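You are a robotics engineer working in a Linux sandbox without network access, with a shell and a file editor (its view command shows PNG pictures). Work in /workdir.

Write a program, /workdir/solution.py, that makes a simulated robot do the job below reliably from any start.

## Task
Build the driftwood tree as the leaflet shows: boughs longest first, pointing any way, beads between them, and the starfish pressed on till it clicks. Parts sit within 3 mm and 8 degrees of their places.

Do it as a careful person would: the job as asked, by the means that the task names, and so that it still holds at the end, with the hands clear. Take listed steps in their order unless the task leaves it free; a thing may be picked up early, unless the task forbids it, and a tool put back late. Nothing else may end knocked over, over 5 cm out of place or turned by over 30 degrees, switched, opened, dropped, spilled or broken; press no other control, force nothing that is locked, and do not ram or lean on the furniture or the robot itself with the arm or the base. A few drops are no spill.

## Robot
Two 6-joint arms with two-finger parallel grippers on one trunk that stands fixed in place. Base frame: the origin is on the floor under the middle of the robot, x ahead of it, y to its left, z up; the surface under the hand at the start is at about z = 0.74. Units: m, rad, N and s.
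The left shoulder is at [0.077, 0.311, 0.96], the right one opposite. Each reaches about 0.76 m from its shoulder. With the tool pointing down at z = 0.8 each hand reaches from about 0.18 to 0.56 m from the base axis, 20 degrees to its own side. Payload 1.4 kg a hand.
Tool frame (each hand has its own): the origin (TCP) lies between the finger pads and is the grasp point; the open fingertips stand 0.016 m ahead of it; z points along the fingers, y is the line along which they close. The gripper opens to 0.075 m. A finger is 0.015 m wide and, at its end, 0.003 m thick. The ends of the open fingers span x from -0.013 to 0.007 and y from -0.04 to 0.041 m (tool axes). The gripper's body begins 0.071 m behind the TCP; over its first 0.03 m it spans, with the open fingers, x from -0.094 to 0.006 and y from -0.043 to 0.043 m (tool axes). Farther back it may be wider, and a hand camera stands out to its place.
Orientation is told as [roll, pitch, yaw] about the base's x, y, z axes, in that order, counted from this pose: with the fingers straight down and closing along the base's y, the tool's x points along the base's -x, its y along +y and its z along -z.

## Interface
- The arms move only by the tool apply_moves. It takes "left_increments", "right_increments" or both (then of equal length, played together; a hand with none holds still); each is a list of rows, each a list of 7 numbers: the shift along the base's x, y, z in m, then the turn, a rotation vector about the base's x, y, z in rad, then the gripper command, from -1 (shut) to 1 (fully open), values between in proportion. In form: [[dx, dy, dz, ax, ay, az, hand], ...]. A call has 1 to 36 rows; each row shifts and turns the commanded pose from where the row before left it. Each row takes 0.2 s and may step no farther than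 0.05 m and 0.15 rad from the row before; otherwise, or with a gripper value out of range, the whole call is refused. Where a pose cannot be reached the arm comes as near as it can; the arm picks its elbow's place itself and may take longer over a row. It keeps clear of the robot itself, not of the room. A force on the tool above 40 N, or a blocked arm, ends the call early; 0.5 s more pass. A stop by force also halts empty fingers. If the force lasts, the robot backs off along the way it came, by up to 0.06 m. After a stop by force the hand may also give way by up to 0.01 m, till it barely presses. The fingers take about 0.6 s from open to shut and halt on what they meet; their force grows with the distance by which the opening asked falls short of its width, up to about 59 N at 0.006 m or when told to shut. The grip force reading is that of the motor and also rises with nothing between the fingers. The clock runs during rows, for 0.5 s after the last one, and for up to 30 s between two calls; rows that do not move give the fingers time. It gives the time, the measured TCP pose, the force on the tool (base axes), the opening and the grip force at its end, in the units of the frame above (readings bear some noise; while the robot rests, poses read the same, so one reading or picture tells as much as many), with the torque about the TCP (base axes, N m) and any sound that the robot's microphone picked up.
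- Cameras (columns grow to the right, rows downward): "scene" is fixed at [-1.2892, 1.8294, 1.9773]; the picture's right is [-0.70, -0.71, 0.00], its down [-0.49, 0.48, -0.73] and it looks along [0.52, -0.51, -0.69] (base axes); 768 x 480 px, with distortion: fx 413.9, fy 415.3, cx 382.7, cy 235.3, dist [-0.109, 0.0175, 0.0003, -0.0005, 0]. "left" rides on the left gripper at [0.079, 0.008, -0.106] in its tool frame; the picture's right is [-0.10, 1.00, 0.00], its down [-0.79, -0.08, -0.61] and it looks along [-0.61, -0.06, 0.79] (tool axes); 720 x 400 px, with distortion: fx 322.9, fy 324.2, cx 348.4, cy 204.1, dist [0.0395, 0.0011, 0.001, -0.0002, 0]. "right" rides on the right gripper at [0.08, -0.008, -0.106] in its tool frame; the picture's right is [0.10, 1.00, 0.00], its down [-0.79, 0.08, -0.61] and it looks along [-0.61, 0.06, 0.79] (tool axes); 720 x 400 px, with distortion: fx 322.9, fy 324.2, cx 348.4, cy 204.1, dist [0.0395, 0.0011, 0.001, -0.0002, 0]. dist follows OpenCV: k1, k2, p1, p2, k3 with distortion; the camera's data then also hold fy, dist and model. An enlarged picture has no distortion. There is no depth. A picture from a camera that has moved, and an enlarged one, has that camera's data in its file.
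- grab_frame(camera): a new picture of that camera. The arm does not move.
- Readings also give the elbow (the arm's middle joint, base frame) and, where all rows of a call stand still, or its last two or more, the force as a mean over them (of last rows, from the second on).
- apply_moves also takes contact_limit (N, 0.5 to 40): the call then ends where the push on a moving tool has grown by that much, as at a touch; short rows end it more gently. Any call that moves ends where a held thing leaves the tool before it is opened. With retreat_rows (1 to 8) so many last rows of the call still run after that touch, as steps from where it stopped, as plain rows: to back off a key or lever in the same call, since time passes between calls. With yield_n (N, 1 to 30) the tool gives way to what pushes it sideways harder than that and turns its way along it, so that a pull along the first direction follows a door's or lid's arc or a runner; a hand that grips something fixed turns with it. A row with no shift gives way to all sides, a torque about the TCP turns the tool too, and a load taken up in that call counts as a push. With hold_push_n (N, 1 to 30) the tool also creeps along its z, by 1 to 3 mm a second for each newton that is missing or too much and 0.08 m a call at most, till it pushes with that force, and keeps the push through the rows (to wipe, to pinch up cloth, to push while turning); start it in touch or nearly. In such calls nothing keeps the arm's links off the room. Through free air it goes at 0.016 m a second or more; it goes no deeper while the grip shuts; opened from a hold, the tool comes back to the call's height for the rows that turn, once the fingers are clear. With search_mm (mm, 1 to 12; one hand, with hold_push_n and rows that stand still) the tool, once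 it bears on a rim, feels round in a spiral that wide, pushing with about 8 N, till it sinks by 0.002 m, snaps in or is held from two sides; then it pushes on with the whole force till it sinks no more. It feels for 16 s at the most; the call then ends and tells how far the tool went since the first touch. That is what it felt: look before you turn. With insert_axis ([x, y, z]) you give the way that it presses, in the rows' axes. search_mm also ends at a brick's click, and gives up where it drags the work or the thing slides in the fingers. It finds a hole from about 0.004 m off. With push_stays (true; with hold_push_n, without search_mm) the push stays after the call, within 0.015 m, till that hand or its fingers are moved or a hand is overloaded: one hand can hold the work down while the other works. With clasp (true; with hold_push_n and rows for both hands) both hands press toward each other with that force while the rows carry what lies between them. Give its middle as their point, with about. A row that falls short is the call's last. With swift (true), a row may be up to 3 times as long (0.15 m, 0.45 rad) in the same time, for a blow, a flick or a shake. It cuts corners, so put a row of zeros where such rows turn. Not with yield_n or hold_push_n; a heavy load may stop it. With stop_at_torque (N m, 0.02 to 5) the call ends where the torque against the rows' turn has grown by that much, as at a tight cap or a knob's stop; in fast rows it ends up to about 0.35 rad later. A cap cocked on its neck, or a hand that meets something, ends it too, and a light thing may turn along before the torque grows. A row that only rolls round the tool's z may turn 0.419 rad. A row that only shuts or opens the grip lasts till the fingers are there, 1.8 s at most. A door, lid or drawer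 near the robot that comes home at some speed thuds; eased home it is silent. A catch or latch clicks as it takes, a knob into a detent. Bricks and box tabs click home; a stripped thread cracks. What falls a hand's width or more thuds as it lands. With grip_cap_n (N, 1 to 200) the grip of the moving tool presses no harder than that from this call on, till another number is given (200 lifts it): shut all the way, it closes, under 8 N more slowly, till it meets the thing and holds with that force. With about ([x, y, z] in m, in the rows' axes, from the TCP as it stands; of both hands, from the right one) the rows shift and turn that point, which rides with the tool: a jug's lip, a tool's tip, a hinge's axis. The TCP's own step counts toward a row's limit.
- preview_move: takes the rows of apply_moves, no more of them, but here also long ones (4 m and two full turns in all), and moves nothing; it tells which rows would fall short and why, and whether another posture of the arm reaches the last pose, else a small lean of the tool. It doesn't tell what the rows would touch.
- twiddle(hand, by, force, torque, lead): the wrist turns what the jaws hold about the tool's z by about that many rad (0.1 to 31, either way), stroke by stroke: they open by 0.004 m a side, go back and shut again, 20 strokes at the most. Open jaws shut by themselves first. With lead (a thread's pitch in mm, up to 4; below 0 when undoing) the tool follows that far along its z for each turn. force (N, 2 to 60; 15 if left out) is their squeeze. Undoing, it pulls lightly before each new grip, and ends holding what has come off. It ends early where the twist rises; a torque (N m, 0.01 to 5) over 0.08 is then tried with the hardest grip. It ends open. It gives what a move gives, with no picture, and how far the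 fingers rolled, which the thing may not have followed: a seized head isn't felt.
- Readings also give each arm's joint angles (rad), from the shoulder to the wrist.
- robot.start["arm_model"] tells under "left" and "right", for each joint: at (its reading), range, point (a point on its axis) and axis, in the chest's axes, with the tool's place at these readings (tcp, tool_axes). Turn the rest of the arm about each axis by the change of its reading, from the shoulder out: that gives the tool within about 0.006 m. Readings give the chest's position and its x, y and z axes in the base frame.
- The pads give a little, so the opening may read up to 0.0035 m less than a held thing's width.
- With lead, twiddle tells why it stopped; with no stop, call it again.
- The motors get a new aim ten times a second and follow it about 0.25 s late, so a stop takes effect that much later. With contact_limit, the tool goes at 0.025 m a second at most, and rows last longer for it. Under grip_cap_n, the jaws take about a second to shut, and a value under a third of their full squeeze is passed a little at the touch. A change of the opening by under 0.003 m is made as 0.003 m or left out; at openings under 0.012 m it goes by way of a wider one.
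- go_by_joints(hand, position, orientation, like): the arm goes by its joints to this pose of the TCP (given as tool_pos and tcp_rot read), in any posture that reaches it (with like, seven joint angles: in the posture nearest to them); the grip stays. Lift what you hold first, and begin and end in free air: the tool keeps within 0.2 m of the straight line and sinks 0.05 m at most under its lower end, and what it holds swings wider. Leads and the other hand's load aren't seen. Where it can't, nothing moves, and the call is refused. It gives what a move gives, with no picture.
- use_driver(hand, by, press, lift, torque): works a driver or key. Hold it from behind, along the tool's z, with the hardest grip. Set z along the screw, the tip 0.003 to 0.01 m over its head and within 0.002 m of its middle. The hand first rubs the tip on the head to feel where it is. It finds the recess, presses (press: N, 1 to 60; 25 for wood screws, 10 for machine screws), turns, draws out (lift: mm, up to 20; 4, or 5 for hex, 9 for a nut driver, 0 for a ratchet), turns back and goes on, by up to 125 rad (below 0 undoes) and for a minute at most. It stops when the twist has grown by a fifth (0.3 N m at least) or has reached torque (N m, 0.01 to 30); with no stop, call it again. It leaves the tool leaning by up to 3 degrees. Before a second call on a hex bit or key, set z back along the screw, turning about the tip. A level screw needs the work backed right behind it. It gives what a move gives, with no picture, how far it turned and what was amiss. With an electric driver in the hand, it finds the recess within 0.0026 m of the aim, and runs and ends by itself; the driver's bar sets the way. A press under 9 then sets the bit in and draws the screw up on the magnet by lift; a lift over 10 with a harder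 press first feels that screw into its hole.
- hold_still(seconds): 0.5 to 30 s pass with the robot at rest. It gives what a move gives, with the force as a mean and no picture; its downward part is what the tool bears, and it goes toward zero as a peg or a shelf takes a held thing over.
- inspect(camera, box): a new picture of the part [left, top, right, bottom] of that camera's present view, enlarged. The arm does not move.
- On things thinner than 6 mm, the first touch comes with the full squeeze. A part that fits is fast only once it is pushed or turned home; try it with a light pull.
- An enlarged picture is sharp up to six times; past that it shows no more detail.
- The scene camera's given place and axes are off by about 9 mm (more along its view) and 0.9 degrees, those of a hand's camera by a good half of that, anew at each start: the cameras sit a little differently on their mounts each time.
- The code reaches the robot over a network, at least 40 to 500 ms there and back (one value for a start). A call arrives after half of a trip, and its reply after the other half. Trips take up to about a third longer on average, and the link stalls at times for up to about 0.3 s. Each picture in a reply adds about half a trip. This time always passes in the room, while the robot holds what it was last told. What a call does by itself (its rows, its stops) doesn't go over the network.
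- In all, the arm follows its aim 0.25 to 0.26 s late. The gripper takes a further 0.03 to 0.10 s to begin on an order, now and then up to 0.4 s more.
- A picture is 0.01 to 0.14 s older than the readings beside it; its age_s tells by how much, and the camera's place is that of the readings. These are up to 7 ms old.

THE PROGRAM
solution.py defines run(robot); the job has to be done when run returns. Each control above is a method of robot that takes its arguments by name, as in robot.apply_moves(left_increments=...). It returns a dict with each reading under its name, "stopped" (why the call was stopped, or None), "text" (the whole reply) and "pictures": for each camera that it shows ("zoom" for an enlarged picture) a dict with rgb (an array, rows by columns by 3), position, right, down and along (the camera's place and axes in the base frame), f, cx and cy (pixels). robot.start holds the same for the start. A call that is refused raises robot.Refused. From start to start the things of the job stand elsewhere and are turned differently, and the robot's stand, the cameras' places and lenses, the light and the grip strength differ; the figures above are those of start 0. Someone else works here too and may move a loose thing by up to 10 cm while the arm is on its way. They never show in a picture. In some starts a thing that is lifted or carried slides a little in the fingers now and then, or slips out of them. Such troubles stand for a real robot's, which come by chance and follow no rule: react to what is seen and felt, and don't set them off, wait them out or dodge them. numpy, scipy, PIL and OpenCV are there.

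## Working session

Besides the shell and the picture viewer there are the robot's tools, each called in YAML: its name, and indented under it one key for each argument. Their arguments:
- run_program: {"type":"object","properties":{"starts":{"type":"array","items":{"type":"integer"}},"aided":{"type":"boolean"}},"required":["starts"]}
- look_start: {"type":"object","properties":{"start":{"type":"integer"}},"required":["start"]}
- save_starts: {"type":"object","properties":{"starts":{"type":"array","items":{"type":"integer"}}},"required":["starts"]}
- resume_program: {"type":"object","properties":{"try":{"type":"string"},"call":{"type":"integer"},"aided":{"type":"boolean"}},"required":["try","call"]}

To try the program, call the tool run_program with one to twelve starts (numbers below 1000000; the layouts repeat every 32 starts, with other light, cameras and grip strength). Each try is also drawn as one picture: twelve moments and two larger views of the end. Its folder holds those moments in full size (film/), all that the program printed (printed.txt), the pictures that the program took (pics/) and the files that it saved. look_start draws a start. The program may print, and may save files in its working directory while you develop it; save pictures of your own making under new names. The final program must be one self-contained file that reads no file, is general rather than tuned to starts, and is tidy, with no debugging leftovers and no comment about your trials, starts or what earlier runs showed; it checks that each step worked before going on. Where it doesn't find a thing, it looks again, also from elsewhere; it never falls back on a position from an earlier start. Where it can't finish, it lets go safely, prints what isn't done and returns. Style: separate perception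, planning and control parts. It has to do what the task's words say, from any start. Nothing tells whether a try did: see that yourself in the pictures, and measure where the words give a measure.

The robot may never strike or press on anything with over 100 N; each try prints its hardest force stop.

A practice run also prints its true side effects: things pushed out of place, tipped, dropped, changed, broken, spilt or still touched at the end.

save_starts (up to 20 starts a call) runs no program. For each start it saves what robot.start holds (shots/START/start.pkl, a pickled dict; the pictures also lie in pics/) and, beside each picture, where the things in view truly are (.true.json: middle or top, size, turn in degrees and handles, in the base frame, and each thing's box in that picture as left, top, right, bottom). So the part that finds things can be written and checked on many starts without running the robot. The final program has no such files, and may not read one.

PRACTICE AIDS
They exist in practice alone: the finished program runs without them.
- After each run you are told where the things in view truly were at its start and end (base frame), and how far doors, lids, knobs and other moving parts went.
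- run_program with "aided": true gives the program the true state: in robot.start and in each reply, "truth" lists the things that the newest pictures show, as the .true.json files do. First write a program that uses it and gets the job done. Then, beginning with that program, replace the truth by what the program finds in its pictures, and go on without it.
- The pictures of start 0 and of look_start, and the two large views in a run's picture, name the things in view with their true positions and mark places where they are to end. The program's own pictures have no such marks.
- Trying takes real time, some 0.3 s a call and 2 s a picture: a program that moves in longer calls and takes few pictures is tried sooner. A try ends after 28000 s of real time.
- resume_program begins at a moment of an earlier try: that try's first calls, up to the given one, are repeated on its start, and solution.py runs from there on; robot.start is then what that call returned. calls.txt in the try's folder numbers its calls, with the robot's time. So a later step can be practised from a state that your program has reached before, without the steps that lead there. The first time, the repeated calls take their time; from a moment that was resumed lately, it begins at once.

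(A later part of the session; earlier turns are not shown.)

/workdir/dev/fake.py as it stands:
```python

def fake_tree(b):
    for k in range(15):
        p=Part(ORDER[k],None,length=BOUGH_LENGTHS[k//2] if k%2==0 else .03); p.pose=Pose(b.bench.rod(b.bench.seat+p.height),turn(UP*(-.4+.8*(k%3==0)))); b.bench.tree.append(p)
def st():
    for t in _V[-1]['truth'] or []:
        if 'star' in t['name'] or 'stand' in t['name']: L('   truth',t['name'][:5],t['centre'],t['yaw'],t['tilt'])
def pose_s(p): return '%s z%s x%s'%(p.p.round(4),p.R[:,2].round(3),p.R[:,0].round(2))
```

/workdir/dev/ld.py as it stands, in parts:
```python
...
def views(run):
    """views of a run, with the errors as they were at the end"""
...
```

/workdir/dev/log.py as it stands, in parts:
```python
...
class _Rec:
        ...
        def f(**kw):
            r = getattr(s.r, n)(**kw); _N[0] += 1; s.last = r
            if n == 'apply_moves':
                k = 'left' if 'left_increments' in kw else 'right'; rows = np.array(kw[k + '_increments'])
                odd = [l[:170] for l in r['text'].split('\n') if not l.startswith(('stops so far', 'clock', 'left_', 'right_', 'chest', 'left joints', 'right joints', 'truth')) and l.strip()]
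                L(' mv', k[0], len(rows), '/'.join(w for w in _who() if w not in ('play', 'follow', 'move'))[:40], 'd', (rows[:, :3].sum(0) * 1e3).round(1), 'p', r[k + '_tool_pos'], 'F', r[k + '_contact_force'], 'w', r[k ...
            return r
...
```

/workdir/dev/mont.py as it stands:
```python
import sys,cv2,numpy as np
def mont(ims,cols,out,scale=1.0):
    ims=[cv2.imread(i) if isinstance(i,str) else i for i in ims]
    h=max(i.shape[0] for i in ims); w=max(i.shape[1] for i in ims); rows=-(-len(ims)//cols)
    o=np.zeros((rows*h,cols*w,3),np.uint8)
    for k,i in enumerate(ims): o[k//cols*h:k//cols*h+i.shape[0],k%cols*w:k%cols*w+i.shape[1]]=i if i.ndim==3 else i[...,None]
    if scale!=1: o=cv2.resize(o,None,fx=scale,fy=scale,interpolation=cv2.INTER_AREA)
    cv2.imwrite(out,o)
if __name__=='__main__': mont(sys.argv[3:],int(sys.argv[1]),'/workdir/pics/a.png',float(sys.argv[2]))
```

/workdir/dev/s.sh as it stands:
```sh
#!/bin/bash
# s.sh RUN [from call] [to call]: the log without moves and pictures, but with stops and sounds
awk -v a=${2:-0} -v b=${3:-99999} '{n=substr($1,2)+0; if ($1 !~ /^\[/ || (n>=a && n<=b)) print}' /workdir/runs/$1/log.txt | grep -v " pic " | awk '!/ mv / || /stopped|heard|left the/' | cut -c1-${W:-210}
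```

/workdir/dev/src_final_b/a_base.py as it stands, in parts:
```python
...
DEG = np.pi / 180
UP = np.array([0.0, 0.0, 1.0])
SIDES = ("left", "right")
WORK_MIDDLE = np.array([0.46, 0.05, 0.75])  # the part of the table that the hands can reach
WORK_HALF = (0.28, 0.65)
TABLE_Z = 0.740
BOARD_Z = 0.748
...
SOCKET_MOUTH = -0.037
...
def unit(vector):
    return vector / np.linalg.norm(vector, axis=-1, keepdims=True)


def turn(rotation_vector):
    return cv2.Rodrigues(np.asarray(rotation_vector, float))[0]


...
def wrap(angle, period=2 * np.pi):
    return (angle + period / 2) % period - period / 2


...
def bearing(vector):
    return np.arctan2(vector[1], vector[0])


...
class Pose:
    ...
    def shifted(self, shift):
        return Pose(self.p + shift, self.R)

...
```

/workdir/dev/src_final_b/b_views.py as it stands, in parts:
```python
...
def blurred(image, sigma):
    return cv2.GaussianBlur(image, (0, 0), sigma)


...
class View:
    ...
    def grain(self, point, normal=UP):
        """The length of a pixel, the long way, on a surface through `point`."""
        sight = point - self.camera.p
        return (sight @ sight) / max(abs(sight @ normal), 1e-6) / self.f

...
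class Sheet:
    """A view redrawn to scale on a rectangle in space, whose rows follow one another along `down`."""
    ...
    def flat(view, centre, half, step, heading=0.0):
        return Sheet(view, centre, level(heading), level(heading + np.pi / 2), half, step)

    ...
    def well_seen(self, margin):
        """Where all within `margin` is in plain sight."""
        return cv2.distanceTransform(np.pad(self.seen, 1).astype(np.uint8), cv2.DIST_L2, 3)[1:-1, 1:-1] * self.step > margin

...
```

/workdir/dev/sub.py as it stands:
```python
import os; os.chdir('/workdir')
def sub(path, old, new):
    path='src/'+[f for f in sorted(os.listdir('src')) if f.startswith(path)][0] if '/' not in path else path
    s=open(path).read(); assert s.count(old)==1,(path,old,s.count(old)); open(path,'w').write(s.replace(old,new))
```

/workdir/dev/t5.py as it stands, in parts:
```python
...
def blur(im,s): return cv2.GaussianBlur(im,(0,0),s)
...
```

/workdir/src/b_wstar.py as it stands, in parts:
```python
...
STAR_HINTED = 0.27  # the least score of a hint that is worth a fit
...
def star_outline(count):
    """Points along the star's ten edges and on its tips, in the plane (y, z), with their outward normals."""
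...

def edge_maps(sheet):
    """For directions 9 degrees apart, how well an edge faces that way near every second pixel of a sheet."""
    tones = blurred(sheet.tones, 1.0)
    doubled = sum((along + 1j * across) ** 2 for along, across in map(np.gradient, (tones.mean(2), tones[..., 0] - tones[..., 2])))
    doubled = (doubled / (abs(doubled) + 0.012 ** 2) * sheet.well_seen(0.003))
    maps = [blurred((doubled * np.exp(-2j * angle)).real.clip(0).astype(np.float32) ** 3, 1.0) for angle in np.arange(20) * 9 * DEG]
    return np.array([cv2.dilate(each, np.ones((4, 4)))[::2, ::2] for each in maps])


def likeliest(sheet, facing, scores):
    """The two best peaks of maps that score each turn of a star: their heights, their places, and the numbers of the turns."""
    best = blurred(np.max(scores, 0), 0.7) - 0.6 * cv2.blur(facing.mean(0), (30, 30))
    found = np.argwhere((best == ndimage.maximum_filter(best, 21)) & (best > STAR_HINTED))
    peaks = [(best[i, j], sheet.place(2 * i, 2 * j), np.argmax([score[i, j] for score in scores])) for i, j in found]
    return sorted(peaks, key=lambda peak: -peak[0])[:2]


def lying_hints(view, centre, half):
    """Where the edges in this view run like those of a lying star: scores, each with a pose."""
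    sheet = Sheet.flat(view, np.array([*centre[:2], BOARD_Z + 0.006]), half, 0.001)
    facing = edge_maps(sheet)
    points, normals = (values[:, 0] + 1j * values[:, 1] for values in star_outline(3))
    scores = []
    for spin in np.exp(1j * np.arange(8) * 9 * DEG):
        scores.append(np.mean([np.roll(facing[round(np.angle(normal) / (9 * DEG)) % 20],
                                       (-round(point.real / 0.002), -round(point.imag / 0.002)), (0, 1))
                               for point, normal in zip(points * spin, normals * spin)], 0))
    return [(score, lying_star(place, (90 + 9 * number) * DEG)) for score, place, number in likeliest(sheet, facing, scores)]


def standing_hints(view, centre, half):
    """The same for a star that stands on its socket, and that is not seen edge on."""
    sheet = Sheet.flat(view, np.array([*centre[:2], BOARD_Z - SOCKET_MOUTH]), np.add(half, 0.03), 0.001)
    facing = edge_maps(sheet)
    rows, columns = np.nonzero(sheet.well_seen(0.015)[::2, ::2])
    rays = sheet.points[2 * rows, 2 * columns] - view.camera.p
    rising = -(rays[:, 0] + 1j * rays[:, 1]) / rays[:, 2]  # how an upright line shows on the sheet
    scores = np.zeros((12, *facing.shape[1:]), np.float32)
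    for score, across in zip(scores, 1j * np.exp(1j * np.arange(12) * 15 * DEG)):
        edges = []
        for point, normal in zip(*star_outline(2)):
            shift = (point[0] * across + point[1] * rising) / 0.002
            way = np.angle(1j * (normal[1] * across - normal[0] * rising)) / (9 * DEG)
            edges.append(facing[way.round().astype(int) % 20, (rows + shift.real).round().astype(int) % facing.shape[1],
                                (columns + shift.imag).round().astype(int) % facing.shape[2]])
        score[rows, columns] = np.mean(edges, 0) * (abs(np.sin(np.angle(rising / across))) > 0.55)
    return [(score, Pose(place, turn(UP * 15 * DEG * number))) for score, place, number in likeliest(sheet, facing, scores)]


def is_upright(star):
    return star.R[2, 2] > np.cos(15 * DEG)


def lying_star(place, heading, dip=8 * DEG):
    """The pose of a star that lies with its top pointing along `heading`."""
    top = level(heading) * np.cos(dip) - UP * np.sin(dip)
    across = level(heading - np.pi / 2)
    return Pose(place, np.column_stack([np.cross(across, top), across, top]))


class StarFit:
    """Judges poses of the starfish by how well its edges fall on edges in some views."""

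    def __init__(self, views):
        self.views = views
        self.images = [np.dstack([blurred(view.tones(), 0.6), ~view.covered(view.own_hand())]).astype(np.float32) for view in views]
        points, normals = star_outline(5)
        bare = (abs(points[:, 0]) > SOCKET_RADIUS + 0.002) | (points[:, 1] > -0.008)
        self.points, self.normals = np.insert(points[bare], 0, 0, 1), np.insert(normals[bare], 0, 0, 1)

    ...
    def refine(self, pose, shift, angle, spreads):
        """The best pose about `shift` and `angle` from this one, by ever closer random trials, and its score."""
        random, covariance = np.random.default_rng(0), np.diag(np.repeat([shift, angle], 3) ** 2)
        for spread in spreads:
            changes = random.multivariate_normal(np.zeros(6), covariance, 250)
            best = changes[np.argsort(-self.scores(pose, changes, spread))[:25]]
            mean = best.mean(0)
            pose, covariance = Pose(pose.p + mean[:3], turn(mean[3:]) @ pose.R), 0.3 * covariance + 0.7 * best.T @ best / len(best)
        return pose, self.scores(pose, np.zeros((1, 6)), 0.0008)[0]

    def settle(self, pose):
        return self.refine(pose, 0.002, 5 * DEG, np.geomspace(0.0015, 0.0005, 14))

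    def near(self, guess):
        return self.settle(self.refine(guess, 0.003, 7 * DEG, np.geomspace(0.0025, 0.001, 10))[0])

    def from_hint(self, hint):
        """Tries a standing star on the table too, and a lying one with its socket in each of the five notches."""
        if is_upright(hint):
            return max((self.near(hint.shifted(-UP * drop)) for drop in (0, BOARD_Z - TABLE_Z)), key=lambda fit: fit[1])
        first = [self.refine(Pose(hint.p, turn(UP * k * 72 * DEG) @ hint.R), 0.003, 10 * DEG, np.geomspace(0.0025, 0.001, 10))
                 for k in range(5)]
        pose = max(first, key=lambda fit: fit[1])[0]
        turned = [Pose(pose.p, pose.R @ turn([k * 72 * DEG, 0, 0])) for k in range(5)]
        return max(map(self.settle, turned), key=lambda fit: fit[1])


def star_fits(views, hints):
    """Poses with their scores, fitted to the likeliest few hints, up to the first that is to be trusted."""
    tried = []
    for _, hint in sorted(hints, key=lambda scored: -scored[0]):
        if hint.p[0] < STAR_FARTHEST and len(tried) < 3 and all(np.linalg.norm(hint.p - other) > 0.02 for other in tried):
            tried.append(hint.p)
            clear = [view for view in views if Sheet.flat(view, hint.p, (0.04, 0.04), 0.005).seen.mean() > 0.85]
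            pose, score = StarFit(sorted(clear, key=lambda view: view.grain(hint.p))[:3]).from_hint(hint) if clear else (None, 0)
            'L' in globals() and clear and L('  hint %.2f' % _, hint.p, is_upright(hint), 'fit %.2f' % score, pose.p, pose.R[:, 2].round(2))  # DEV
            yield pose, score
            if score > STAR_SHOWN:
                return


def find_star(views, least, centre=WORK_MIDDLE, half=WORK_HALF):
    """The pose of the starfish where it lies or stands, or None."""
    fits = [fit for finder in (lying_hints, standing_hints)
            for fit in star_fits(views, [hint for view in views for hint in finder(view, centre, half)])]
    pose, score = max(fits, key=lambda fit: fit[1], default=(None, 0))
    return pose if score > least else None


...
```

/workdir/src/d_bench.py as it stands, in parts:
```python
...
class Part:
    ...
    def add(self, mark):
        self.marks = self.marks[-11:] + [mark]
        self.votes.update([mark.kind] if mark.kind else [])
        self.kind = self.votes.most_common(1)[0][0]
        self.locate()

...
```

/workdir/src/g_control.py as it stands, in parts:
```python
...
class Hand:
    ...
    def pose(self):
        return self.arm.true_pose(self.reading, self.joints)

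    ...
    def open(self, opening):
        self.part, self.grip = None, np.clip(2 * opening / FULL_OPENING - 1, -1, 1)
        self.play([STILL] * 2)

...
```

View /workdir/pics/a.png

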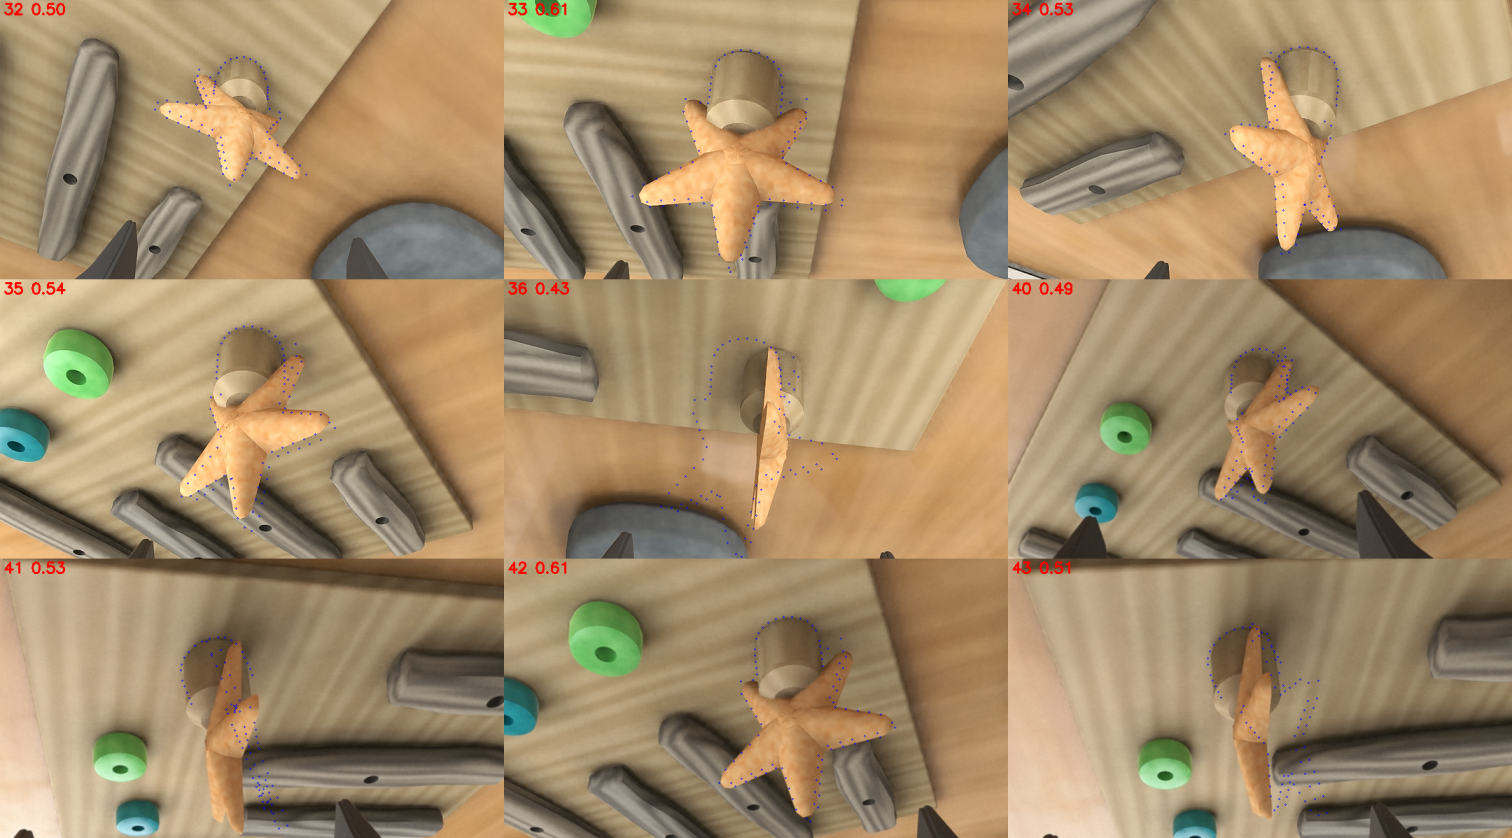

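```bash
cd /workdir; python - <<'E'
exec(open('/workdir/dev/sub.py').read())
sub('b_ws','''np.mean(edges, 0) * (abs(np.sin(np.angle(rising / across))) > 0.55)''','''np.mean(edges, 0) * (abs((rising / across).imag) > 0.5)''')
sub('b_ws','''    def __init__(self, views):
        self.views = views
''','''    def __init__(self, views, freedom=np.ones(6)):
        self.views, self.freedom = views, freedom
''')
sub('b_ws','''np.diag(np.repeat([shift, angle], 3) ** 2)''','''np.diag(np.repeat([shift, angle], 3) ** 2 * self.freedom)''')
E
cat > dev/t61.py <<'E'
exec(open('/workdir/dev/ld.py').read())
import time
for run in ('059_start26','059_start58'):
  V=views(run); F=np.array([1,1,0,0,0,1.])
  for hd in (5,185):
    guess=Pose(np.array([.450,-.086,.785]),turn(UP*hd*DEG)); o=[]
    for I in ([32],[33],[34],[35],[36],[40],[41],[42],[43],[44],[32,33,34],[40,41,42]):
        p,s=StarFit([V[i] for i in I],F).near(guess); o.append('%.2f(%.0f,%.0f,%.0f)'%(s,*((p.p-guess.p)[:2]*1e3),wrap(bearing(p.R[:,0])-hd*DEG)/DEG))
    print(hd,*o)
    for z in (.777,.781,.785,.789):
        p,s=StarFit(V[32:35],F).near(Pose(np.array([.450,-.086,z]),guess.R)); print('   ',z,'%.2f'%s,end='')
    print()
  for v in V:
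    if v.f<1000 and (v.n<32 or v.n>36):
        t0=time.time(); h=standing_hints(v,WORK_MIDDLE,WORK_HALF)
        if h: print(v.n,'%.1fs'%(time.time()-t0),*['%.2f %s %.0f%s'%(s,p.p[:2].round(3),bearing(p.R[:,0])/DEG,'*' if np.linalg.norm(p.p-guess.p)<.015 else '') for s,p in h],end=' | ')
  print()
E
python dev/t61.py
```

```text
5 0.47(1,0,-0) 0.54(5,0,-0) 0.51(1,-2,0) 0.52(-0,2,-11) 0.48(0,-2,-3) 0.47(0,1,-7) 0.48(2,2,-7) 0.54(4,-1,-2) 0.43(1,2,-11) 0.52(4,-1,-1) 0.47(3,1,-4) 0.46(3,-1,-5)
    0.777 0.39    0.781 0.42    0.785 0.47    0.789 0.44
185 0.43(4,0,-0) 0.53(8,1,-0) 0.48(4,-0,0) 0.50(2,3,-11) 0.39(9,-5,-27) 0.45(4,0,-2) 0.54(1,2,-130) 0.52(7,-1,-3) 0.40(2,2,-14) 0.53(7,-0,-0) 0.44(6,1,-4) 0.44(6,-1,-3)
    0.777 0.39    0.781 0.42    0.785 0.44    0.789 0.45
0 1.0s 0.55 [ 0.708 -0.046] 75 0.49 [ 0.654 -0.01 ] 75 | 1 1.0s 0.45 [ 0.456 -0.088] 0* 0.41 [0.674 0.022] 90 | 2 1.1s 0.49 [ 0.242 -0.322] 165 0.49 [ 0.242 -0.246] 165 | 3 1.0s 0.48 [ 0.692 -0.052] 75 0.48 [ 0.456 -0.086] 0* | 4 0.9s 0.56 [ 0.668 -0.054] 30 0.55 [ 0.71  -0.092] 30 | 5 0.9s 0.45 [ 0.454 -0.086] 0* 0.37 [ 0.512 -0.204] 75 | 6 1.1s 0.59 [0.64  0.216] 150 0.58 [0.67  0.246] 150 | 7 1.3s 0.51 [0.246 0.51 ] 15 0.45 [0.246 0.446] 15 | 8 1.1s 0.57 [0.708 0.35 ] 120 0.55 [0.668 0.172] 120 | 9 1.0s 0.48 [0.582 0.194] 165 0.48 [0.666 0.17 ] 120 | 10 0.5s 0.31 [0.48  0.448] 75 | 11 0.6s 0.50 [0.674 0.158] 60 0.32 [0.508 0.082] 0 | 12 0.6s 0.44 [ 0.702 -0.012] 30 0.39 [0.716 0.042] 60 | 13 0.6s 0.33 [0.682 0.132] 90 0.33 [0.742 0.124] 90 | 14 0.8s 0.77 [ 0.626 -0.052] 30 0.73 [0.574 0.008] 30 | 15 0.6s 0.47 [0.556 0.024] 60 0.39 [0.49  0.336] 120 | 16 0.5s 0.44 [ 0.454 -0.086] 0* 0.33 [ 0.504 -0.104] 105 | 17 0.7s 0.50 [ 0.636 -0.13 ] 75 0.42 [ 0.682 -0.148] 60 | 18 0.8s 0.52 [ 0.636 -0.252] 0 0.52 [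 0.646 -0.278] 0 | 21 0.5s 0.32 [ 0.518 -0.236] 120 0.28 [0.502 0.   ] 105 | 22 0.5s 0.44 [ 0.456 -0.082] 0* 0.36 [0.506 0.106] 135 | 23 0.6s 0.47 [0.694 0.19 ] 150 0.43 [ 0.456 -0.084] 0* | 24 0.6s 0.46 [ 0.456 -0.086] 0* 0.38 [ 0.534 -0.168] 90 | 25 0.8s 0.76 [0.61  0.204] 150 0.52 [ 0.482 -0.068] 105 | 26 0.6s 0.41 [ 0.456 -0.084] 0* 0.39 [ 0.482 -0.148] 75 | 27 0.5s 0.31 [0.534 0.212] 75 0.30 [0.382 0.306] 30 | 28 0.7s 0.33 [0.5   0.266] 150 0.32 [0.386 0.296] 30 | 29 0.8s 0.80 [0.544 0.602] 165 0.64 [0.538 0.484] 15 | 37 0.5s 0.31 [0.428 0.07 ] 15 0.30 [ 0.538 -0.096] 45 | 38 0.5s 0.43 [ 0.514 -0.14 ] 75 0.39 [ 0.456 -0.084] 0* | 39 0.7s 0.58 [0.664 0.166] 135 0.46 [ 0.504 -0.126] 105 | 40 0.4s 0.40 [ 0.454 -0.088] 0* 0.39 [ 0.52  -0.042] 105 | 41 0.4s 0.35 [ 0.462 -0.1  ] 165 0.30 [ 0.416 -0.104] 45 | 42 0.4s 0.41 [ 0.458 -0.086] 0* 0.35 [ 0.488 -0.058] 60 | 43 0.4s 0.40 [ 0.456 -0.094] 165* | 44 0.4s 0.42 [ 0.456 -0.084] 15* 0.33 [ 0.472 -0.136] 105 | 45 0.5s 0.37 [0.68  0.034] 105 0.32 [ 0.524 -0.04 ] 90 | 46 0.6s 0.47 [ 0.456 -0.09 ] 0* 0.34 [ 0.44  -0.276] 0 | 47 0.6s 0.46 [ 0.458 -0.086] 0* 0.46 [ 0.508 -0.128] 105 | 
5 0.45(-0,1,-1) 0.54(4,-0,-1) 0.50(1,-1,1) 0.49(-2,2,-11) 0.39(6,-0,-50) 0.48(-1,1,-5) 0.47(1,1,-7) 0.53(4,-1,-1) 0.45(1,1,-11) 0.52(4,-0,-1) 0.45(1,-1,1) 0.46(1,1,-8)
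    0.777 0.40    0.781 0.42    0.785 0.45    0.789 0.46
185 0.40(3,1,-1) 0.52(6,-0,-2) 0.46(4,0,-0) 0.49(-1,3,-16) 0.39(7,-1,-44) 0.47(0,2,-13) 0.41(2,6,-18) 0.52(7,-1,-1) 0.41(1,2,-14) 0.52(7,0,-2) 0.44(4,-0,1) 0.45(0,2,-17)
    0.777 0.38    0.781 0.40    0.785 0.44    0.789 0.46
0 1.1s 0.58 [ 0.706 -0.034] 75 0.38 [0.24  0.646] 15 | 1 1.3s 0.47 [ 0.454 -0.086] 0* 0.39 [0.71  0.184] 105 | 2 1.3s 0.52 [ 0.414 -0.55 ] 30 0.50 [ 0.656 -0.012] 75 | 3 1.3s 0.50 [ 0.686 -0.038] 75 0.47 [0.602 0.018] 75 | 4 1.2s 0.53 [ 0.66  -0.038] 30 0.50 [ 0.706 -0.078] 30 | 5 1.0s 0.46 [ 0.454 -0.086] 0* 0.39 [ 0.512 -0.204] 75 | 6 1.1s 0.61 [0.7   0.272] 150 0.55 [0.63  0.208] 150 | 7 1.4s 0.53 [0.246 0.5  ] 15 0.50 [0.71  0.206] 120 | 8 1.3s 0.57 [0.712 0.358] 120 0.52 [0.652 0.284] 120 | 9 1.1s 0.46 [0.58  0.196] 165 0.45 [0.612 0.244] 120 | 10 0.6s 0.32 [0.482 0.448] 75 0.28 [0.538 0.356] 135 | 11 0.6s 0.30 [0.55  0.362] 105 0.30 [0.508 0.08 ] 0 | 12 0.6s 0.42 [ 0.704 -0.014] 30 0.40 [0.714 0.042] 60 | 13 0.6s 0.37 [0.68  0.184] 105 0.35 [0.682 0.132] 90 | 14 0.8s 0.75 [ 0.602 -0.026] 30 0.75 [0.576 0.004] 30 | 15 0.7s 0.56 [ 0.452 -0.086] 0* 0.51 [0.558 0.016] 60 | 16 0.5s 0.46 [ 0.454 -0.086] 0* 0.32 [ 0.494 -0.112] 90 | 17 0.7s 0.49 [ 0.638 -0.154] 75 0.48 [ 0.478 -0.1  ] 45 | 18 0.8s 0.52 [ 0.638 -0.282] 0 0.52 [ 0.614 -0.212] 0 | 21 0.5s 0.32 [ 0.516 -0.236] 120 0.29 [0.5 0. ] 105 | 22 0.6s 0.45 [ 0.456 -0.082] 0* 0.33 [ 0.51  -0.214] 75 | 23 0.7s 0.43 [0.692 0.188] 150 0.42 [ 0.454 -0.084] 0* | 24 0.7s 0.47 [ 0.454 -0.086] 0* 0.38 [ 0.504 -0.052] 60 | 25 0.9s 0.77 [0.604 0.198] 150 0.69 [0.662 0.26 ] 150 | 26 0.6s 0.44 [ 0.508 -0.142] 75 0.43 [ 0.458 -0.234] 105 | 27 0.5s 0.34 [0.532 0.21 ] 75 0.30 [0.38  0.304] 30 | 28 0.7s 0.33 [0.51  0.244] 120 0.33 [0.48  0.286] 90 | 29 0.9s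 0.81 [0.532 0.574] 165 0.48 [0.522 0.364] 15 | 37 0.5s 0.30 [0.428 0.072] 15 0.28 [ 0.536 -0.096] 45 | 38 0.6s 0.43 [ 0.512 -0.142] 75 0.42 [ 0.454 -0.084] 0* | 39 0.8s 0.56 [0.656 0.162] 135 0.46 [ 0.504 -0.126] 105 | 40 0.4s 0.41 [ 0.51  -0.036] 105 0.41 [ 0.454 -0.088] 0* | 41 0.4s 0.34 [ 0.45  -0.076] 165* 0.34 [ 0.458 -0.1  ] 165 | 42 0.4s 0.43 [ 0.458 -0.086] 0* 0.36 [ 0.488 -0.066] 105 | 43 0.4s 0.36 [ 0.456 -0.096] 165* | 44 0.4s 0.41 [ 0.458 -0.086] 0* 0.33 [ 0.472 -0.138] 105 | 45 0.5s 0.42 [ 0.456 -0.086] 0* 0.40 [ 0.524 -0.032] 105 | 46 0.7s 0.46 [ 0.454 -0.088] 0* 0.31 [ 0.688 -0.11 ] 90 | 47 0.8s 0.45 [0.696 0.022] 120 0.44 [ 0.488 -0.128] 105 | 
```

```bash
cd /workdir; python - <<'E'
exec(open('/workdir/dev/sub.py').read())
s=open('src/b_wstar.py').read()
i=s.index('def edge_maps('); j=s.index('def is_upright')
s=s[:i]+'''def edge_maps(sheet):
    """For directions 9 degrees apart, how well an edge faces that way near every second pixel of a sheet;
    and what a star would score there on clutter alone."""
    tones = blurred(sheet.tones, 1.0)
    doubled = sum((along + 1j * across) ** 2 for along, across in map(np.gradient, (tones.mean(2), tones[..., 0] - tones[..., 2])))
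    doubled = (doubled / (abs(doubled) + 0.012 ** 2) * sheet.well_seen(0.003))
    maps = [blurred((doubled * np.exp(-2j * angle)).real.clip(0).astype(np.float32) ** 3, 1.0) for angle in np.arange(20) * 9 * DEG]
    facing = np.array([cv2.dilate(each, np.ones((4, 4)))[::2, ::2] for each in maps])
    return facing, 0.6 * cv2.blur(facing.mean(0), (30, 30))


def likeliest(sheet, scores, count):
    """The highest peaks of maps that score each turn of a star: their heights, their places, and the numbers of the turns."""
    best = blurred(np.max(scores, 0), 0.7)
    found = np.argwhere((best == ndimage.maximum_filter(best, 21)) & (best > STAR_HINTED))
    peaks = [(best[i, j], sheet.place(2 * i, 2 * j), np.argmax(scores[:, i, j])) for i, j in found]
    return sorted(peaks, key=lambda peak: -peak[0])[:count]


def lying_hints(views, centre, half):
    """Where the edges in any of these views run like those of a lying star: scores, each with a pose."""
    points, normals = (values[:, 0] + 1j * values[:, 1] for values in star_outline(3))
    for view in views:
        sheet = Sheet.flat(view, np.array([*centre[:2], BOARD_Z + 0.006]), half, 0.001)
        facing, clutter = edge_maps(sheet)
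        scores = [np.mean([np.roll(facing[round(np.angle(normal) / (9 * DEG)) % 20],
                                   (-round(point.real / 0.002), -round(point.imag / 0.002)), (0, 1))
                           for point, normal in zip(points * spin, normals * spin)], 0) for spin in np.exp(1j * np.arange(8) * 9 * DEG)]
        for score, place, number in likeliest(sheet, scores - clutter, 2):
            yield score, lying_star(place, (90 + 9 * number) * DEG)


def standing_scores(view, sheet):
    """For turns 15 degrees apart, how well a star that stands at every second pixel of a sheet suits the edges;
    and where that can be told, since the star would not show edge on."""
    facing, clutter = edge_maps(sheet)
    rays = sheet.points[::2, ::2] - view.camera.p
    rising = -(rays[..., 0] + 1j * rays[..., 1]) / rays[..., 2]  # how an upright line shows on the sheet
    acrosses = 1j * np.exp(1j * np.arange(12) * 15 * DEG)
    told = np.array([abs((rising / across).imag) > 0.5 for across in acrosses]) & (abs(rising) < 1.7) & sheet.well_seen(0.015)[::2, ::2]
    scores = np.zeros(told.shape, np.float32)
    for score, across, where in zip(scores, acrosses, told):
        rows, columns = np.nonzero(where)
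        points, normals = star_outline(2)
        shifts = (points[:, :1] * across + points[:, 1:] * rising[where]) / 0.002
        ways = np.angle(1j * (normals[:, 1:] * across - normals[:, :1] * rising[where])) / (9 * DEG)
        cells = np.round([ways, rows + shifts.real, columns + shifts.imag]).astype(int)
        score[where] = facing.flat[np.ravel_multi_index(cells, facing.shape, "wrap")].mean(0) - clutter[where]
    return scores, told


def standing_hints(views, centre, half):
    """Where the edges in all of these views together run like those of a star that stands on its socket."""
    middle = np.array([*centre[:2], (TABLE_Z + BOARD_Z) / 2 - SOCKET_MOUTH])
    total, count = 0.0, min(len(views), 8) / 8
    for view in views:
        sheet = Sheet.flat(view, middle, np.add(half, 0.03), 0.001)
        scores, told = standing_scores(view, sheet)
        total, count = total + scores, count + told
    for score, place, number in likeliest(sheet, total / count, 3) if views else ():
        yield score, Pose(place, turn(UP * 15 * DEG * number))


'''+s[j:]
open('src/b_wstar.py','w').write(s)
sub('b_ws','''    fits = [fit for finder in (lying_hints, standing_hints)
            for fit in star_fits(views, [hint for view in views for hint in finder(view, centre, half)])]
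''','''    fits = [fit for hints in (lying_hints, standing_hints) for fit in star_fits(views, hints(views, centre, half))]
''')
sub('b_ws','''        """Tries a standing star on the table too, and a lying one with its socket in each of the five notches."""
        if is_upright(hint):
            return max((self.near(hint.shifted(-UP * drop)) for drop in (0, BOARD_Z - TABLE_Z)), key=lambda fit: fit[1])
''','''        """Tries a standing star facing either way, and a lying one with its socket in each of the five notches."""
        if is_upright(hint):
            return max((self.near(Pose(hint.p, turn(UP * flip) @ hint.R)) for flip in (0, np.pi)), key=lambda fit: fit[1])
''')
sub('b_ws','''key=lambda view: view.grain(hint.p))[:3]).from_hint(hint)''','''key=lambda view: view.grain(hint.p))[:3], np.array([1,1,1,0,0,1.]) if is_upright(hint) else np.ones(6)).from_hint(hint)''')
E
cat > dev/t62.py <<'E'
exec(open('/workdir/dev/ld.py').read())
import time
def L(*a): print(*a)
for run in sys.argv[1:]:
  V=views(run); t0=time.time(); print(run,[(t['centre'],t['yaw']) for v in V[:32] for t in v.truth or [] if 'star' in t['name']][-1])
  W=[v for v in V[:32] if v.f<1000 and '_rod_tip_marks' not in v.who]
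  list(star_fits(W,standing_hints(W,WORK_MIDDLE,WORK_HALF))); print('%.0fs'%(time.time()-t0))
E
python dev/t62.py 059_start26 059_start58 & python dev/t62.py 053_start96 053_start98 053_start99 053_start101 > /tmp/b.txt; wait; cat /tmp/b.txt; dev/build.sh dev/fake.py dev/e30.py dev/log.py
```

```text
059_start26 ([0.459, -0.08, 0.783], -87.0)
  hint 0.35 [ 0.458 -0.084  0.781] True fit 0.46 [ 0.4507 -0.0865  0.787 ] [0. 0. 1.]
15s
059_start58 ([0.459, -0.08, 0.783], -87.0)
  hint 0.35 [ 0.456 -0.084  0.781] True fit 0.46 [ 0.4493 -0.086   0.7867] [0. 0. 1.]
15s
053_start96 ([0.43, -0.014, 0.756], -100.0)
  hint 0.31 [0.41  0.008 0.781] True fit 0.35 [0.4085 0.0103 0.781 ] [0. 0. 1.]
  hint 0.27 [0.55  0.396 0.781] True fit 0.41 [0.5337 0.4049 0.785 ] [0. 0. 1.]
15s
053_start98 ([0.433, -0.137, 0.756], -172.0)
14s
053_start99 ([0.357, 0.01, 0.748], -165.0)
14s
053_start101 ([0.429, -0.081, 0.748], 98.0)
13s
2399 solution.py
```

run_program:
  starts: [26,90]
  aided: true

```text
start 26: the program ran to its end; ended at 700 s after 251 calls; force stops 0; side effects: none; picture: runs/060_start26/film.png
truly, at the start (base frame, m): driftwood bough middle [0.518, -0.248, 0.755], turned 5.0 degrees; teal glass bead middle [0.525, 0.278, 0.754], turned -81.0 degrees; driftwood bough middle [0.504, 0.45, 0.755], turned 7.0 degrees; teal glass bead middle [0.44, -0.195, 0.754], turned -87.0 degrees; driftwood bough middle [0.548, 0.34, 0.755], turned 10.0 degrees; teal glass bead middle [0.424, 0.38, 0.754], turned -81.0 degrees; driftwood bough middle [0.548, -0.131, 0.755], turned 5.0 degrees; green glass bead middle [0.427, -0.137, 0.754], turned -87.0 degrees; driftwood bough middle [0.56, -0.188, 0.755], turned 1.0 degrees; green glass bead middle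 [0.429, 0.322, 0.754], turned -81.0 degrees; driftwood bough middle [0.567, 0.401, 0.755], turned 10.0 degrees; white glass bead middle [0.478, 0.388, 0.754], turned -81.0 degrees; driftwood bough middle [0.571, -0.072, 0.755], turned 5.0 degrees; white glass bead middle [0.461, 0.268, 0.754], turned -81.0 degrees; driftwood bough middle [0.601, 0.289, 0.755], turned 7.0 degrees; starfish topper middle [0.459, -0.08, 0.783], turned -87.0 degrees
truly, at the end (base frame, m): driftwood bough middle [0.518, -0.248, 0.755], turned 5.0 degrees; teal glass bead middle [0.525, 0.278, 0.754], turned -81.0 degrees; driftwood bough middle [0.504, 0.45, 0.755], turned 7.0 degrees; teal glass bead middle [0.44, -0.195, 0.754], turned -87.0 degrees; driftwood bough middle [0.548, 0.34, 0.755], turned 10.0 degrees; teal glass bead middle [0.424, 0.38, 0.754], turned -81.0 degrees; driftwood bough middle [0.548, -0.131, 0.755], turned 5.0 degrees; green glass bead middle [0.427, -0.137, 0.754], turned -87.0 degrees; driftwood bough middle [0.56, -0.188, 0.755], turned 1.0 degrees; green glass bead middle [0.429, 0.322, 0.754], turned -81.0 degrees; driftwood bough middle [0.567, 0.401, 0.755], turned 10.0 degrees; white glass bead middle [0.478, 0.388, 0.754], turned -81.0 degrees; driftwood bough middle [0.571, -0.072, 0.755], turned 5.0 degrees; white glass bead middle [0.461, 0.268, 0.754], turned -81.0 degrees; driftwood bough middle [0.601, 0.289, 0.755], turned 7.0 degrees; starfish topper middle [0.339, 0.071, 0.775], turned 38.0 degrees

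start 90: the program ran to its end; ended at 646 s after 248 calls; force stops 0; side effects: none; picture: runs/060_start90/film.png
truly, at the start (base frame, m): driftwood bough middle [0.518, -0.248, 0.755], turned 5.0 degrees; teal glass bead middle [0.525, 0.278, 0.754], turned -81.0 degrees; driftwood bough middle [0.504, 0.45, 0.755], turned 7.0 degrees; teal glass bead middle [0.44, -0.195, 0.754], turned -87.0 degrees; driftwood bough middle [0.548, 0.34, 0.755], turned 10.0 degrees; teal glass bead middle [0.424, 0.38, 0.754], turned -81.0 degrees; driftwood bough middle [0.548, -0.131, 0.755], turned 5.0 degrees; green glass bead middle [0.427, -0.137, 0.754], turned -87.0 degrees; driftwood bough middle [0.56, -0.188, 0.755], turned 1.0 degrees; green glass bead middle [0.429, 0.322, 0.754], turned -81.0 degrees; driftwood bough middle [0.567, 0.401, 0.755], turned 10.0 degrees; white glass bead middle [0.478, 0.388, 0.754], turned -81.0 degrees; driftwood bough middle [0.571, -0.072, 0.755], turned 5.0 degrees; white glass bead middle [0.461, 0.268, 0.754], turned -81.0 degrees; driftwood bough middle [0.601, 0.289, 0.755], turned 7.0 degrees; starfish topper middle [0.459, -0.08, 0.783], turned -87.0 degrees
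truly, at the end (base frame, m): driftwood bough middle [0.518, -0.248, 0.755], turned 5.0 degrees; teal glass bead middle [0.525, 0.278, 0.754], turned -81.0 degrees; driftwood bough middle [0.504, 0.45, 0.755], turned 7.0 degrees; teal glass bead middle [0.44, -0.195, 0.754], turned -87.0 degrees; driftwood bough middle [0.548, 0.34, 0.755], turned 10.0 degrees; teal glass bead middle [0.424, 0.38, 0.754], turned -81.0 degrees; driftwood bough middle [0.548, -0.131, 0.755], turned 5.0 degrees; green glass bead middle [0.427, -0.137, 0.754], turned -87.0 degrees; driftwood bough middle [0.56, -0.188, 0.755], turned 1.0 degrees; green glass bead middle [0.429, 0.322, 0.754], turned -81.0 degrees; driftwood bough middle [0.567, 0.401, 0.755], turned 10.0 degrees; white glass bead middle [0.478, 0.388, 0.754], turned -81.0 degrees; driftwood bough middle [0.571, -0.072, 0.755], turned 5.0 degrees; white glass bead middle [0.461, 0.268, 0.754], turned -81.0 degrees; driftwood bough middle [0.601, 0.289, 0.755], turned 7.0 degrees; starfish topper middle [0.342, 0.072, 0.775], turned 38.0 degrees
```

```bash
cd /workdir; dev/s.sh 060_start26 66 | grep -v "^\[..\]    \(bough\|teal\|green\|white\)" | grep -v "\] fit \|score" | uniq -f1| cut -c1-150; grep "close_on" runs/060_start*/log.txt | cut -c1-200
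```

```text
[66] rod [0.501  0.0892 0.985 ] [np.float64(0.1), np.float64(1.5), np.float64(0.4), np.float64(0.2), np.float64(0.7), np.float64(0.8)]
[66]   hint 0.34 [ 0.474 -0.092  0.754] False fit 0.40 [ 0.4705 -0.082   0.7726] [ 0.19 -0.78  0.6 ]
[66]   hint 0.32 [ 0.486 -0.07   0.754] False fit 0.42 [ 0.4863 -0.07    0.7726] [-0.9  -0.33 -0.27]
[66]   hint 0.30 [ 0.482 -0.122  0.754] False fit 0.42 [ 0.4837 -0.1255  0.7735] [0.08 0.69 0.72]
[66]   hint 0.35 [ 0.456 -0.084  0.781] True fit 0.47 [ 0.4495 -0.0858  0.787 ] [0. 0. 1.]
[66] tip [0.501  0.0892 0.985 ]
[66]    star [ 0.4495 -0.0858  0.787 ] 5 floor 0.7670 0 0.030 []
[66] {'name': 'starfish topper', 'centre': [0.459, -0.08, 0.783], 'size': [0.065, 0.024, 0.071], 'yaw': -87.0, 'tilt': 0, 'foot_top_z': [0.748, 0.819]
[68]    truth starf [0.459, -0.08, 0.783] -87.0 0
[82] FIT3 0.51 [ 0.4502 -0.0858  0.7854] z[0.052 0.03  0.998] x[ 1.    0.07 -0.05]
[85]    truth starf [0.459, -0.08, 0.783] -87.0 0
[100] options 44
[100] grasp right [ 0.4507 -0.0926  0.7692] z[-0.044  0.6   -0.799] x[ 0.06 -0.8  -0.6 ]
[103] SIGHT 0.35 [-1.5 -2.4 -0. ] [ 0.4487 -0.0883  0.785 ] z[-0.015 -0.026  1.   ] x[1.   0.06 0.02]
[103]    truth starf [0.459, -0.08, 0.783] -87.0 0
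[105] SIGHT 0.47 [-0.3 -1.8 -1.1] [ 0.4499 -0.0876  0.7839] z[0.034 0.042 0.999] x[ 1.   -0.07 -0.03]
[105]    truth starf [0.459, -0.08, 0.783] -87.0 0
[116]  mv r 9 _send/set_down d [ -0.2  -0.4 -20. ] p [0.3193, -0.0006, 0.7635] F [1.1, 0.8, -0.4] w 0.0233 14.5 stopped in row 8 (right hand): the for
[120]    truth starf [0.321, -0.005, 0.775] -46.0 0
[134] FIT3 0.51 [ 0.3136 -0.0093  0.777 ] z[0.049 0.039 0.998] x[ 0.67  0.74 -0.06]
[137]    truth starf [0.321, -0.005, 0.775] -46.0 0
[152] options 16
[152] grasp left [ 0.3109 -0.0069  0.7618] z[ 0.323 -0.296 -0.899] x[-0.66  0.61 -0.44]
[155] SIGHT 0.41 [-4.  -0.   1.8] [ 0.3096 -0.0093  0.7788] z[-0.043 -0.002  0.999] x[0.69 0.72 0.03]
[155]    truth starf [0.321, -0.005, 0.775] -46.0 0
[157] SIGHT 0.47 [ 1.8 -1.  -1.1] [ 0.3153 -0.0103  0.7759] z[ 0.066 -0.047  0.997] x[0.57 0.82 0.  ]
[157]    truth starf [0.321, -0.005, 0.775] -46.0 0
[165]  mv l 8 _send/set_down d [ -0.3   0.5 -18.1] p [0.3178, -0.0534, 0.7641] F [-0.2, 0.8, 0.0] w 0.0233 13.5 stopped in row 8 (left hand): the forc
[170]    truth starf [0.318, -0.047, 0.775] -4.0 0
[184] FIT3 0.48 [ 0.3089 -0.0506  0.7771] z[0.007 0.048 0.999] x[ 0.03  1.   -0.05]
[187]    truth starf [0.318, -0.047, 0.775] -4.0 0
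[202] options 20
[202] grasp left [ 0.3053 -0.0505  0.7618] z[ 0.438 -0.015 -0.899] x[-0.9   0.03 -0.44]
[205] SIGHT 0.43 [ 0.9 -3.3  5.4] [ 0.3098 -0.0539  0.7824] z[ 0.09  -0.079  0.993] x[0.02 1.   0.08]
[205]    truth starf [0.318, -0.047, 0.775] -4.0 0
[207] SIGHT 0.44 [-1.3 -0.7 -0.9] [ 0.3076 -0.0513  0.7761] z[-0.049 -0.006  0.999] x[-0.08  1.    0.  ]
[207]    truth starf [0.318, -0.047, 0.775] -4.0 0
[219]    truth starf [0.339, 0.071, 0.775] 38.0 0
[233] FIT3 0.57 [0.331  0.0688 0.7772] z[-0.011  0.02   1.   ] x[-0.57  0.82 -0.02]
[236]    truth starf [0.339, 0.071, 0.775] 38.0 0
[251] True
[251] cpu 53.370635864
runs/060_start26/log.txt:[112]  mv r 2 _send/close_on/take/carry_out d [0. 0. 0.] p [0.4588, -0.0813, 0.7725] F [-0.4, 0.2, -0.4] w 0.0233 13.8
runs/060_start26/log.txt:[161]  mv l 2 _send/close_on/take/carry_out d [0. 0. 0.] p [0.3227, -0.0094, 0.7617] F [0.1, 0.0, 0.1] w 0.0233 14.6
runs/060_start26/log.txt:[211]  mv l 2 _send/close_on/take/carry_out d [0. 0. 0.] p [0.3156, -0.0527, 0.7638] F [0.1, 0.0, 0.4] w 0.0233 14.0
runs/060_start90/log.txt:[110]  mv r 2 _send/close_on/take/carry_out d [0. 0. 0.] p [0.4591, -0.0806, 0.772] F [0.6, -0.3, -0.7] w 0.0234 15.3 head pan, tilt: [0.195, 1.031]
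runs/060_start90/log.txt:[159]  mv l 2 _send/close_on/take/carry_out d [0. 0. 0.] p [0.3227, -0.0128, 0.7629] F [-0.5, 0.0, -0.2] w 0.0234 13.9 head pan, tilt: [0.195, 1.031]
runs/060_start90/log.txt:[208]  mv l 2 _send/close_on/take/carry_out d [0. 0. 0.] p [0.317, -0.0577, 0.7636] F [-0.8, 0.1, -0.2] w 0.0234 13.9 head pan, tilt: [0.195, 1.031]
```

```bash
cd /workdir; cat > dev/t63.py <<'E'
exec(open('/workdir/dev/ld.py').read())
import re
mode=sys.argv[1]
_e=StarFit._edges
def e2(s,eye):
    p,n,w=_e(s,eye); u=unit(eye); n=n-np.outer(n@u,u); return p,n/np.maximum(np.linalg.norm(n,axis=1,keepdims=True),.25),w
if mode=='b': StarFit._edges=e2
F=np.array([1,1,1,0,0,1.])
for run in ('060_start26','060_start90'):
    V=views(run); log=open('/workdir/runs/%s/log.txt'%run).read()
    fits=[(int(m[1]),np.array([float(x) for x in m[2].split()]),np.array([float(x) for x in m[3].split()])) for m in re.finditer(r'\[(\d+)\] FIT3 \S+ \[(.*?)\] z\[.*?\] x\[(.*?)\]',log)]
    for call,p,x in fits:
        guess=Pose(p,turn(UP*bearing(x))); T=[v for v in V if call-17<v.call<call+19 and 'look_down_on' in v.who and 'tour' in v.who]
        out=[]
        for side in SIDES:
            W=[v for v in T if v.side==side][:3]
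            if len(W)<3: continue
            H=list(standing_hints(W,p+[.01,-.01,0],(.07,.07)))
            f=StarFit(W,F); q,s=f.from_hint(guess)
            fl=max(f.from_hint(guess.shifted(d))[1] for d in ([.04,0,0],[0,.05,0],[-.03,-.04,0]))
            out.append('%s hint %s fit %.2f z%.3f false %.2f single %s'%(side[0],[('%.2f'%h[0],round(np.linalg.norm(h[1].p-p)*1e3)) for h in H][:2],s,q.p[2],fl,[round(float(StarFit([v],F).settle(q)[1]),2) for v in W]))
        G=[v for v in V if call<v.call<call+30 and 'take' in v.who]
        print('%4.0f'%(bearing(x)/DEG),' | '.join(out),'take',['%.2f %s'%(s,((r.p-q.p)*1e3).round()[:2]) for v in G for r,s in [StarFit([v],np.array([1,1,0,0,0,1.])).settle(q)]])
E
export OMP_NUM_THREADS=1; python dev/t63.py a > /tmp/a.txt & python dev/t63.py b > /tmp/b.txt; wait; cat /tmp/a.txt; echo; cat /tmp/b.txt
```

```text
   4 l hint [('0.29', 8)] fit 0.46 z0.784 false 0.43 single [0.5, 0.49, 0.61] | r hint [('0.30', 10), ('0.28', 71)] fit 0.49 z0.788 false 0.49 single [0.46, 0.59, 0.51] take ['0.37 [-3. -3.]', '0.44 [-0. -7.]']
  48 l hint [('0.40', 5)] fit 0.44 z0.776 false 0.33 single [0.43, 0.62, 0.5] | r hint [('0.36', 4)] fit 0.47 z0.778 false 0.47 single [0.48, 0.56, 0.5] take ['0.38 [-2.  0.]', '0.45 [-1.  2.]']
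  88 l hint [('0.39', 5)] fit 0.52 z0.775 false 0.32 single [0.54, 0.71, 0.51] | r hint [('0.30', 4)] fit 0.45 z0.779 false 0.45 single [0.49, 0.49, 0.5] take ['0.40 [1. 1.]', '0.39 [-1.  2.]']
 125 l hint [('0.38', 6)] fit 0.56 z0.777 false 0.56 single [0.56, 0.64, 0.61] | r hint [('0.35', 4)] fit 0.45 z0.776 false 0.39 single [0.42, 0.54, 0.51] take []
   7 l hint [('0.31', 10)] fit 0.47 z0.786 false 0.42 single [0.5, 0.5, 0.61] | r hint [('0.30', 10), ('0.27', 39)] fit 0.46 z0.787 false 0.41 single [0.45, 0.59, 0.49] take ['0.36 [-1. -1.]', '0.50 [ 0. -7.]']
  45 l hint [('0.40', 5)] fit 0.44 z0.774 false 0.35 single [0.39, 0.62, 0.5] | r hint [('0.36', 4)] fit 0.47 z0.777 false 0.47 single [0.48, 0.58, 0.49] take ['0.40 [-2.  0.]', '0.45 [-1.  1.]']
  87 l hint [('0.38', 5)] fit 0.53 z0.778 false 0.32 single [0.55, 0.73, 0.54] | r hint [('0.33', 3)] fit 0.45 z0.777 false 0.43 single [0.49, 0.51, 0.56] take ['0.38 [ 0. -0.]', '0.41 [-0.  0.]']
 126 l hint [('0.38', 7)] fit 0.57 z0.777 false 0.57 single [0.55, 0.65, 0.62] | r hint [('0.36', 6)] fit 0.44 z0.776 false 0.44 single [0.41, 0.54, 0.51] take []

   4 l hint [('0.29', 8)] fit 0.50 z0.785 false 0.45 single [0.54, 0.52, 0.62] | r hint [('0.30', 10), ('0.28', 71)] fit 0.52 z0.788 false 0.46 single [0.5, 0.6, 0.54] take ['0.40 [-3. -3.]', '0.55 [-0. -7.]']
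  48 l hint [('0.40', 5)] fit 0.47 z0.776 false 0.44 single [0.46, 0.65, 0.55] | r hint [('0.36', 4)] fit 0.49 z0.778 false 0.49 single [0.49, 0.57, 0.51] take ['0.43 [-2.  0.]', '0.49 [-1.  2.]']
  88 l hint [('0.39', 5)] fit 0.56 z0.778 false 0.35 single [0.56, 0.72, 0.55] | r hint [('0.30', 4)] fit 0.48 z0.779 false 0.45 single [0.53, 0.52, 0.51] take ['0.45 [2. 1.]', '0.44 [-3.  3.]']
 125 l hint [('0.38', 6)] fit 0.61 z0.777 false 0.60 single [0.59, 0.65, 0.63] | r hint [('0.35', 4)] fit 0.47 z0.777 false 0.47 single [0.46, 0.57, 0.52] take []
   7 l hint [('0.31', 10)] fit 0.51 z0.785 false 0.44 single [0.54, 0.55, 0.63] | r hint [('0.30', 10), ('0.27', 39)] fit 0.49 z0.787 false 0.47 single [0.49, 0.6, 0.53] take ['0.41 [-2. -2.]', '0.55 [ 0. -7.]']
  45 l hint [('0.40', 5)] fit 0.48 z0.774 false 0.36 single [0.41, 0.65, 0.53] | r hint [('0.36', 4)] fit 0.50 z0.777 false 0.50 single [0.5, 0.59, 0.51] take ['0.45 [-3.  0.]', '0.49 [-1.  1.]']
  87 l hint [('0.38', 5)] fit 0.57 z0.778 false 0.34 single [0.58, 0.74, 0.58] | r hint [('0.33', 3)] fit 0.49 z0.777 false 0.49 single [0.52, 0.52, 0.61] take ['0.43 [-0. -0.]', '0.46 [1. 0.]']
 126 l hint [('0.38', 7)] fit 0.60 z0.777 false 0.60 single [0.58, 0.66, 0.64] | r hint [('0.36', 6)] fit 0.48 z0.777 false 0.37 single [0.46, 0.59, 0.51] take []
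```

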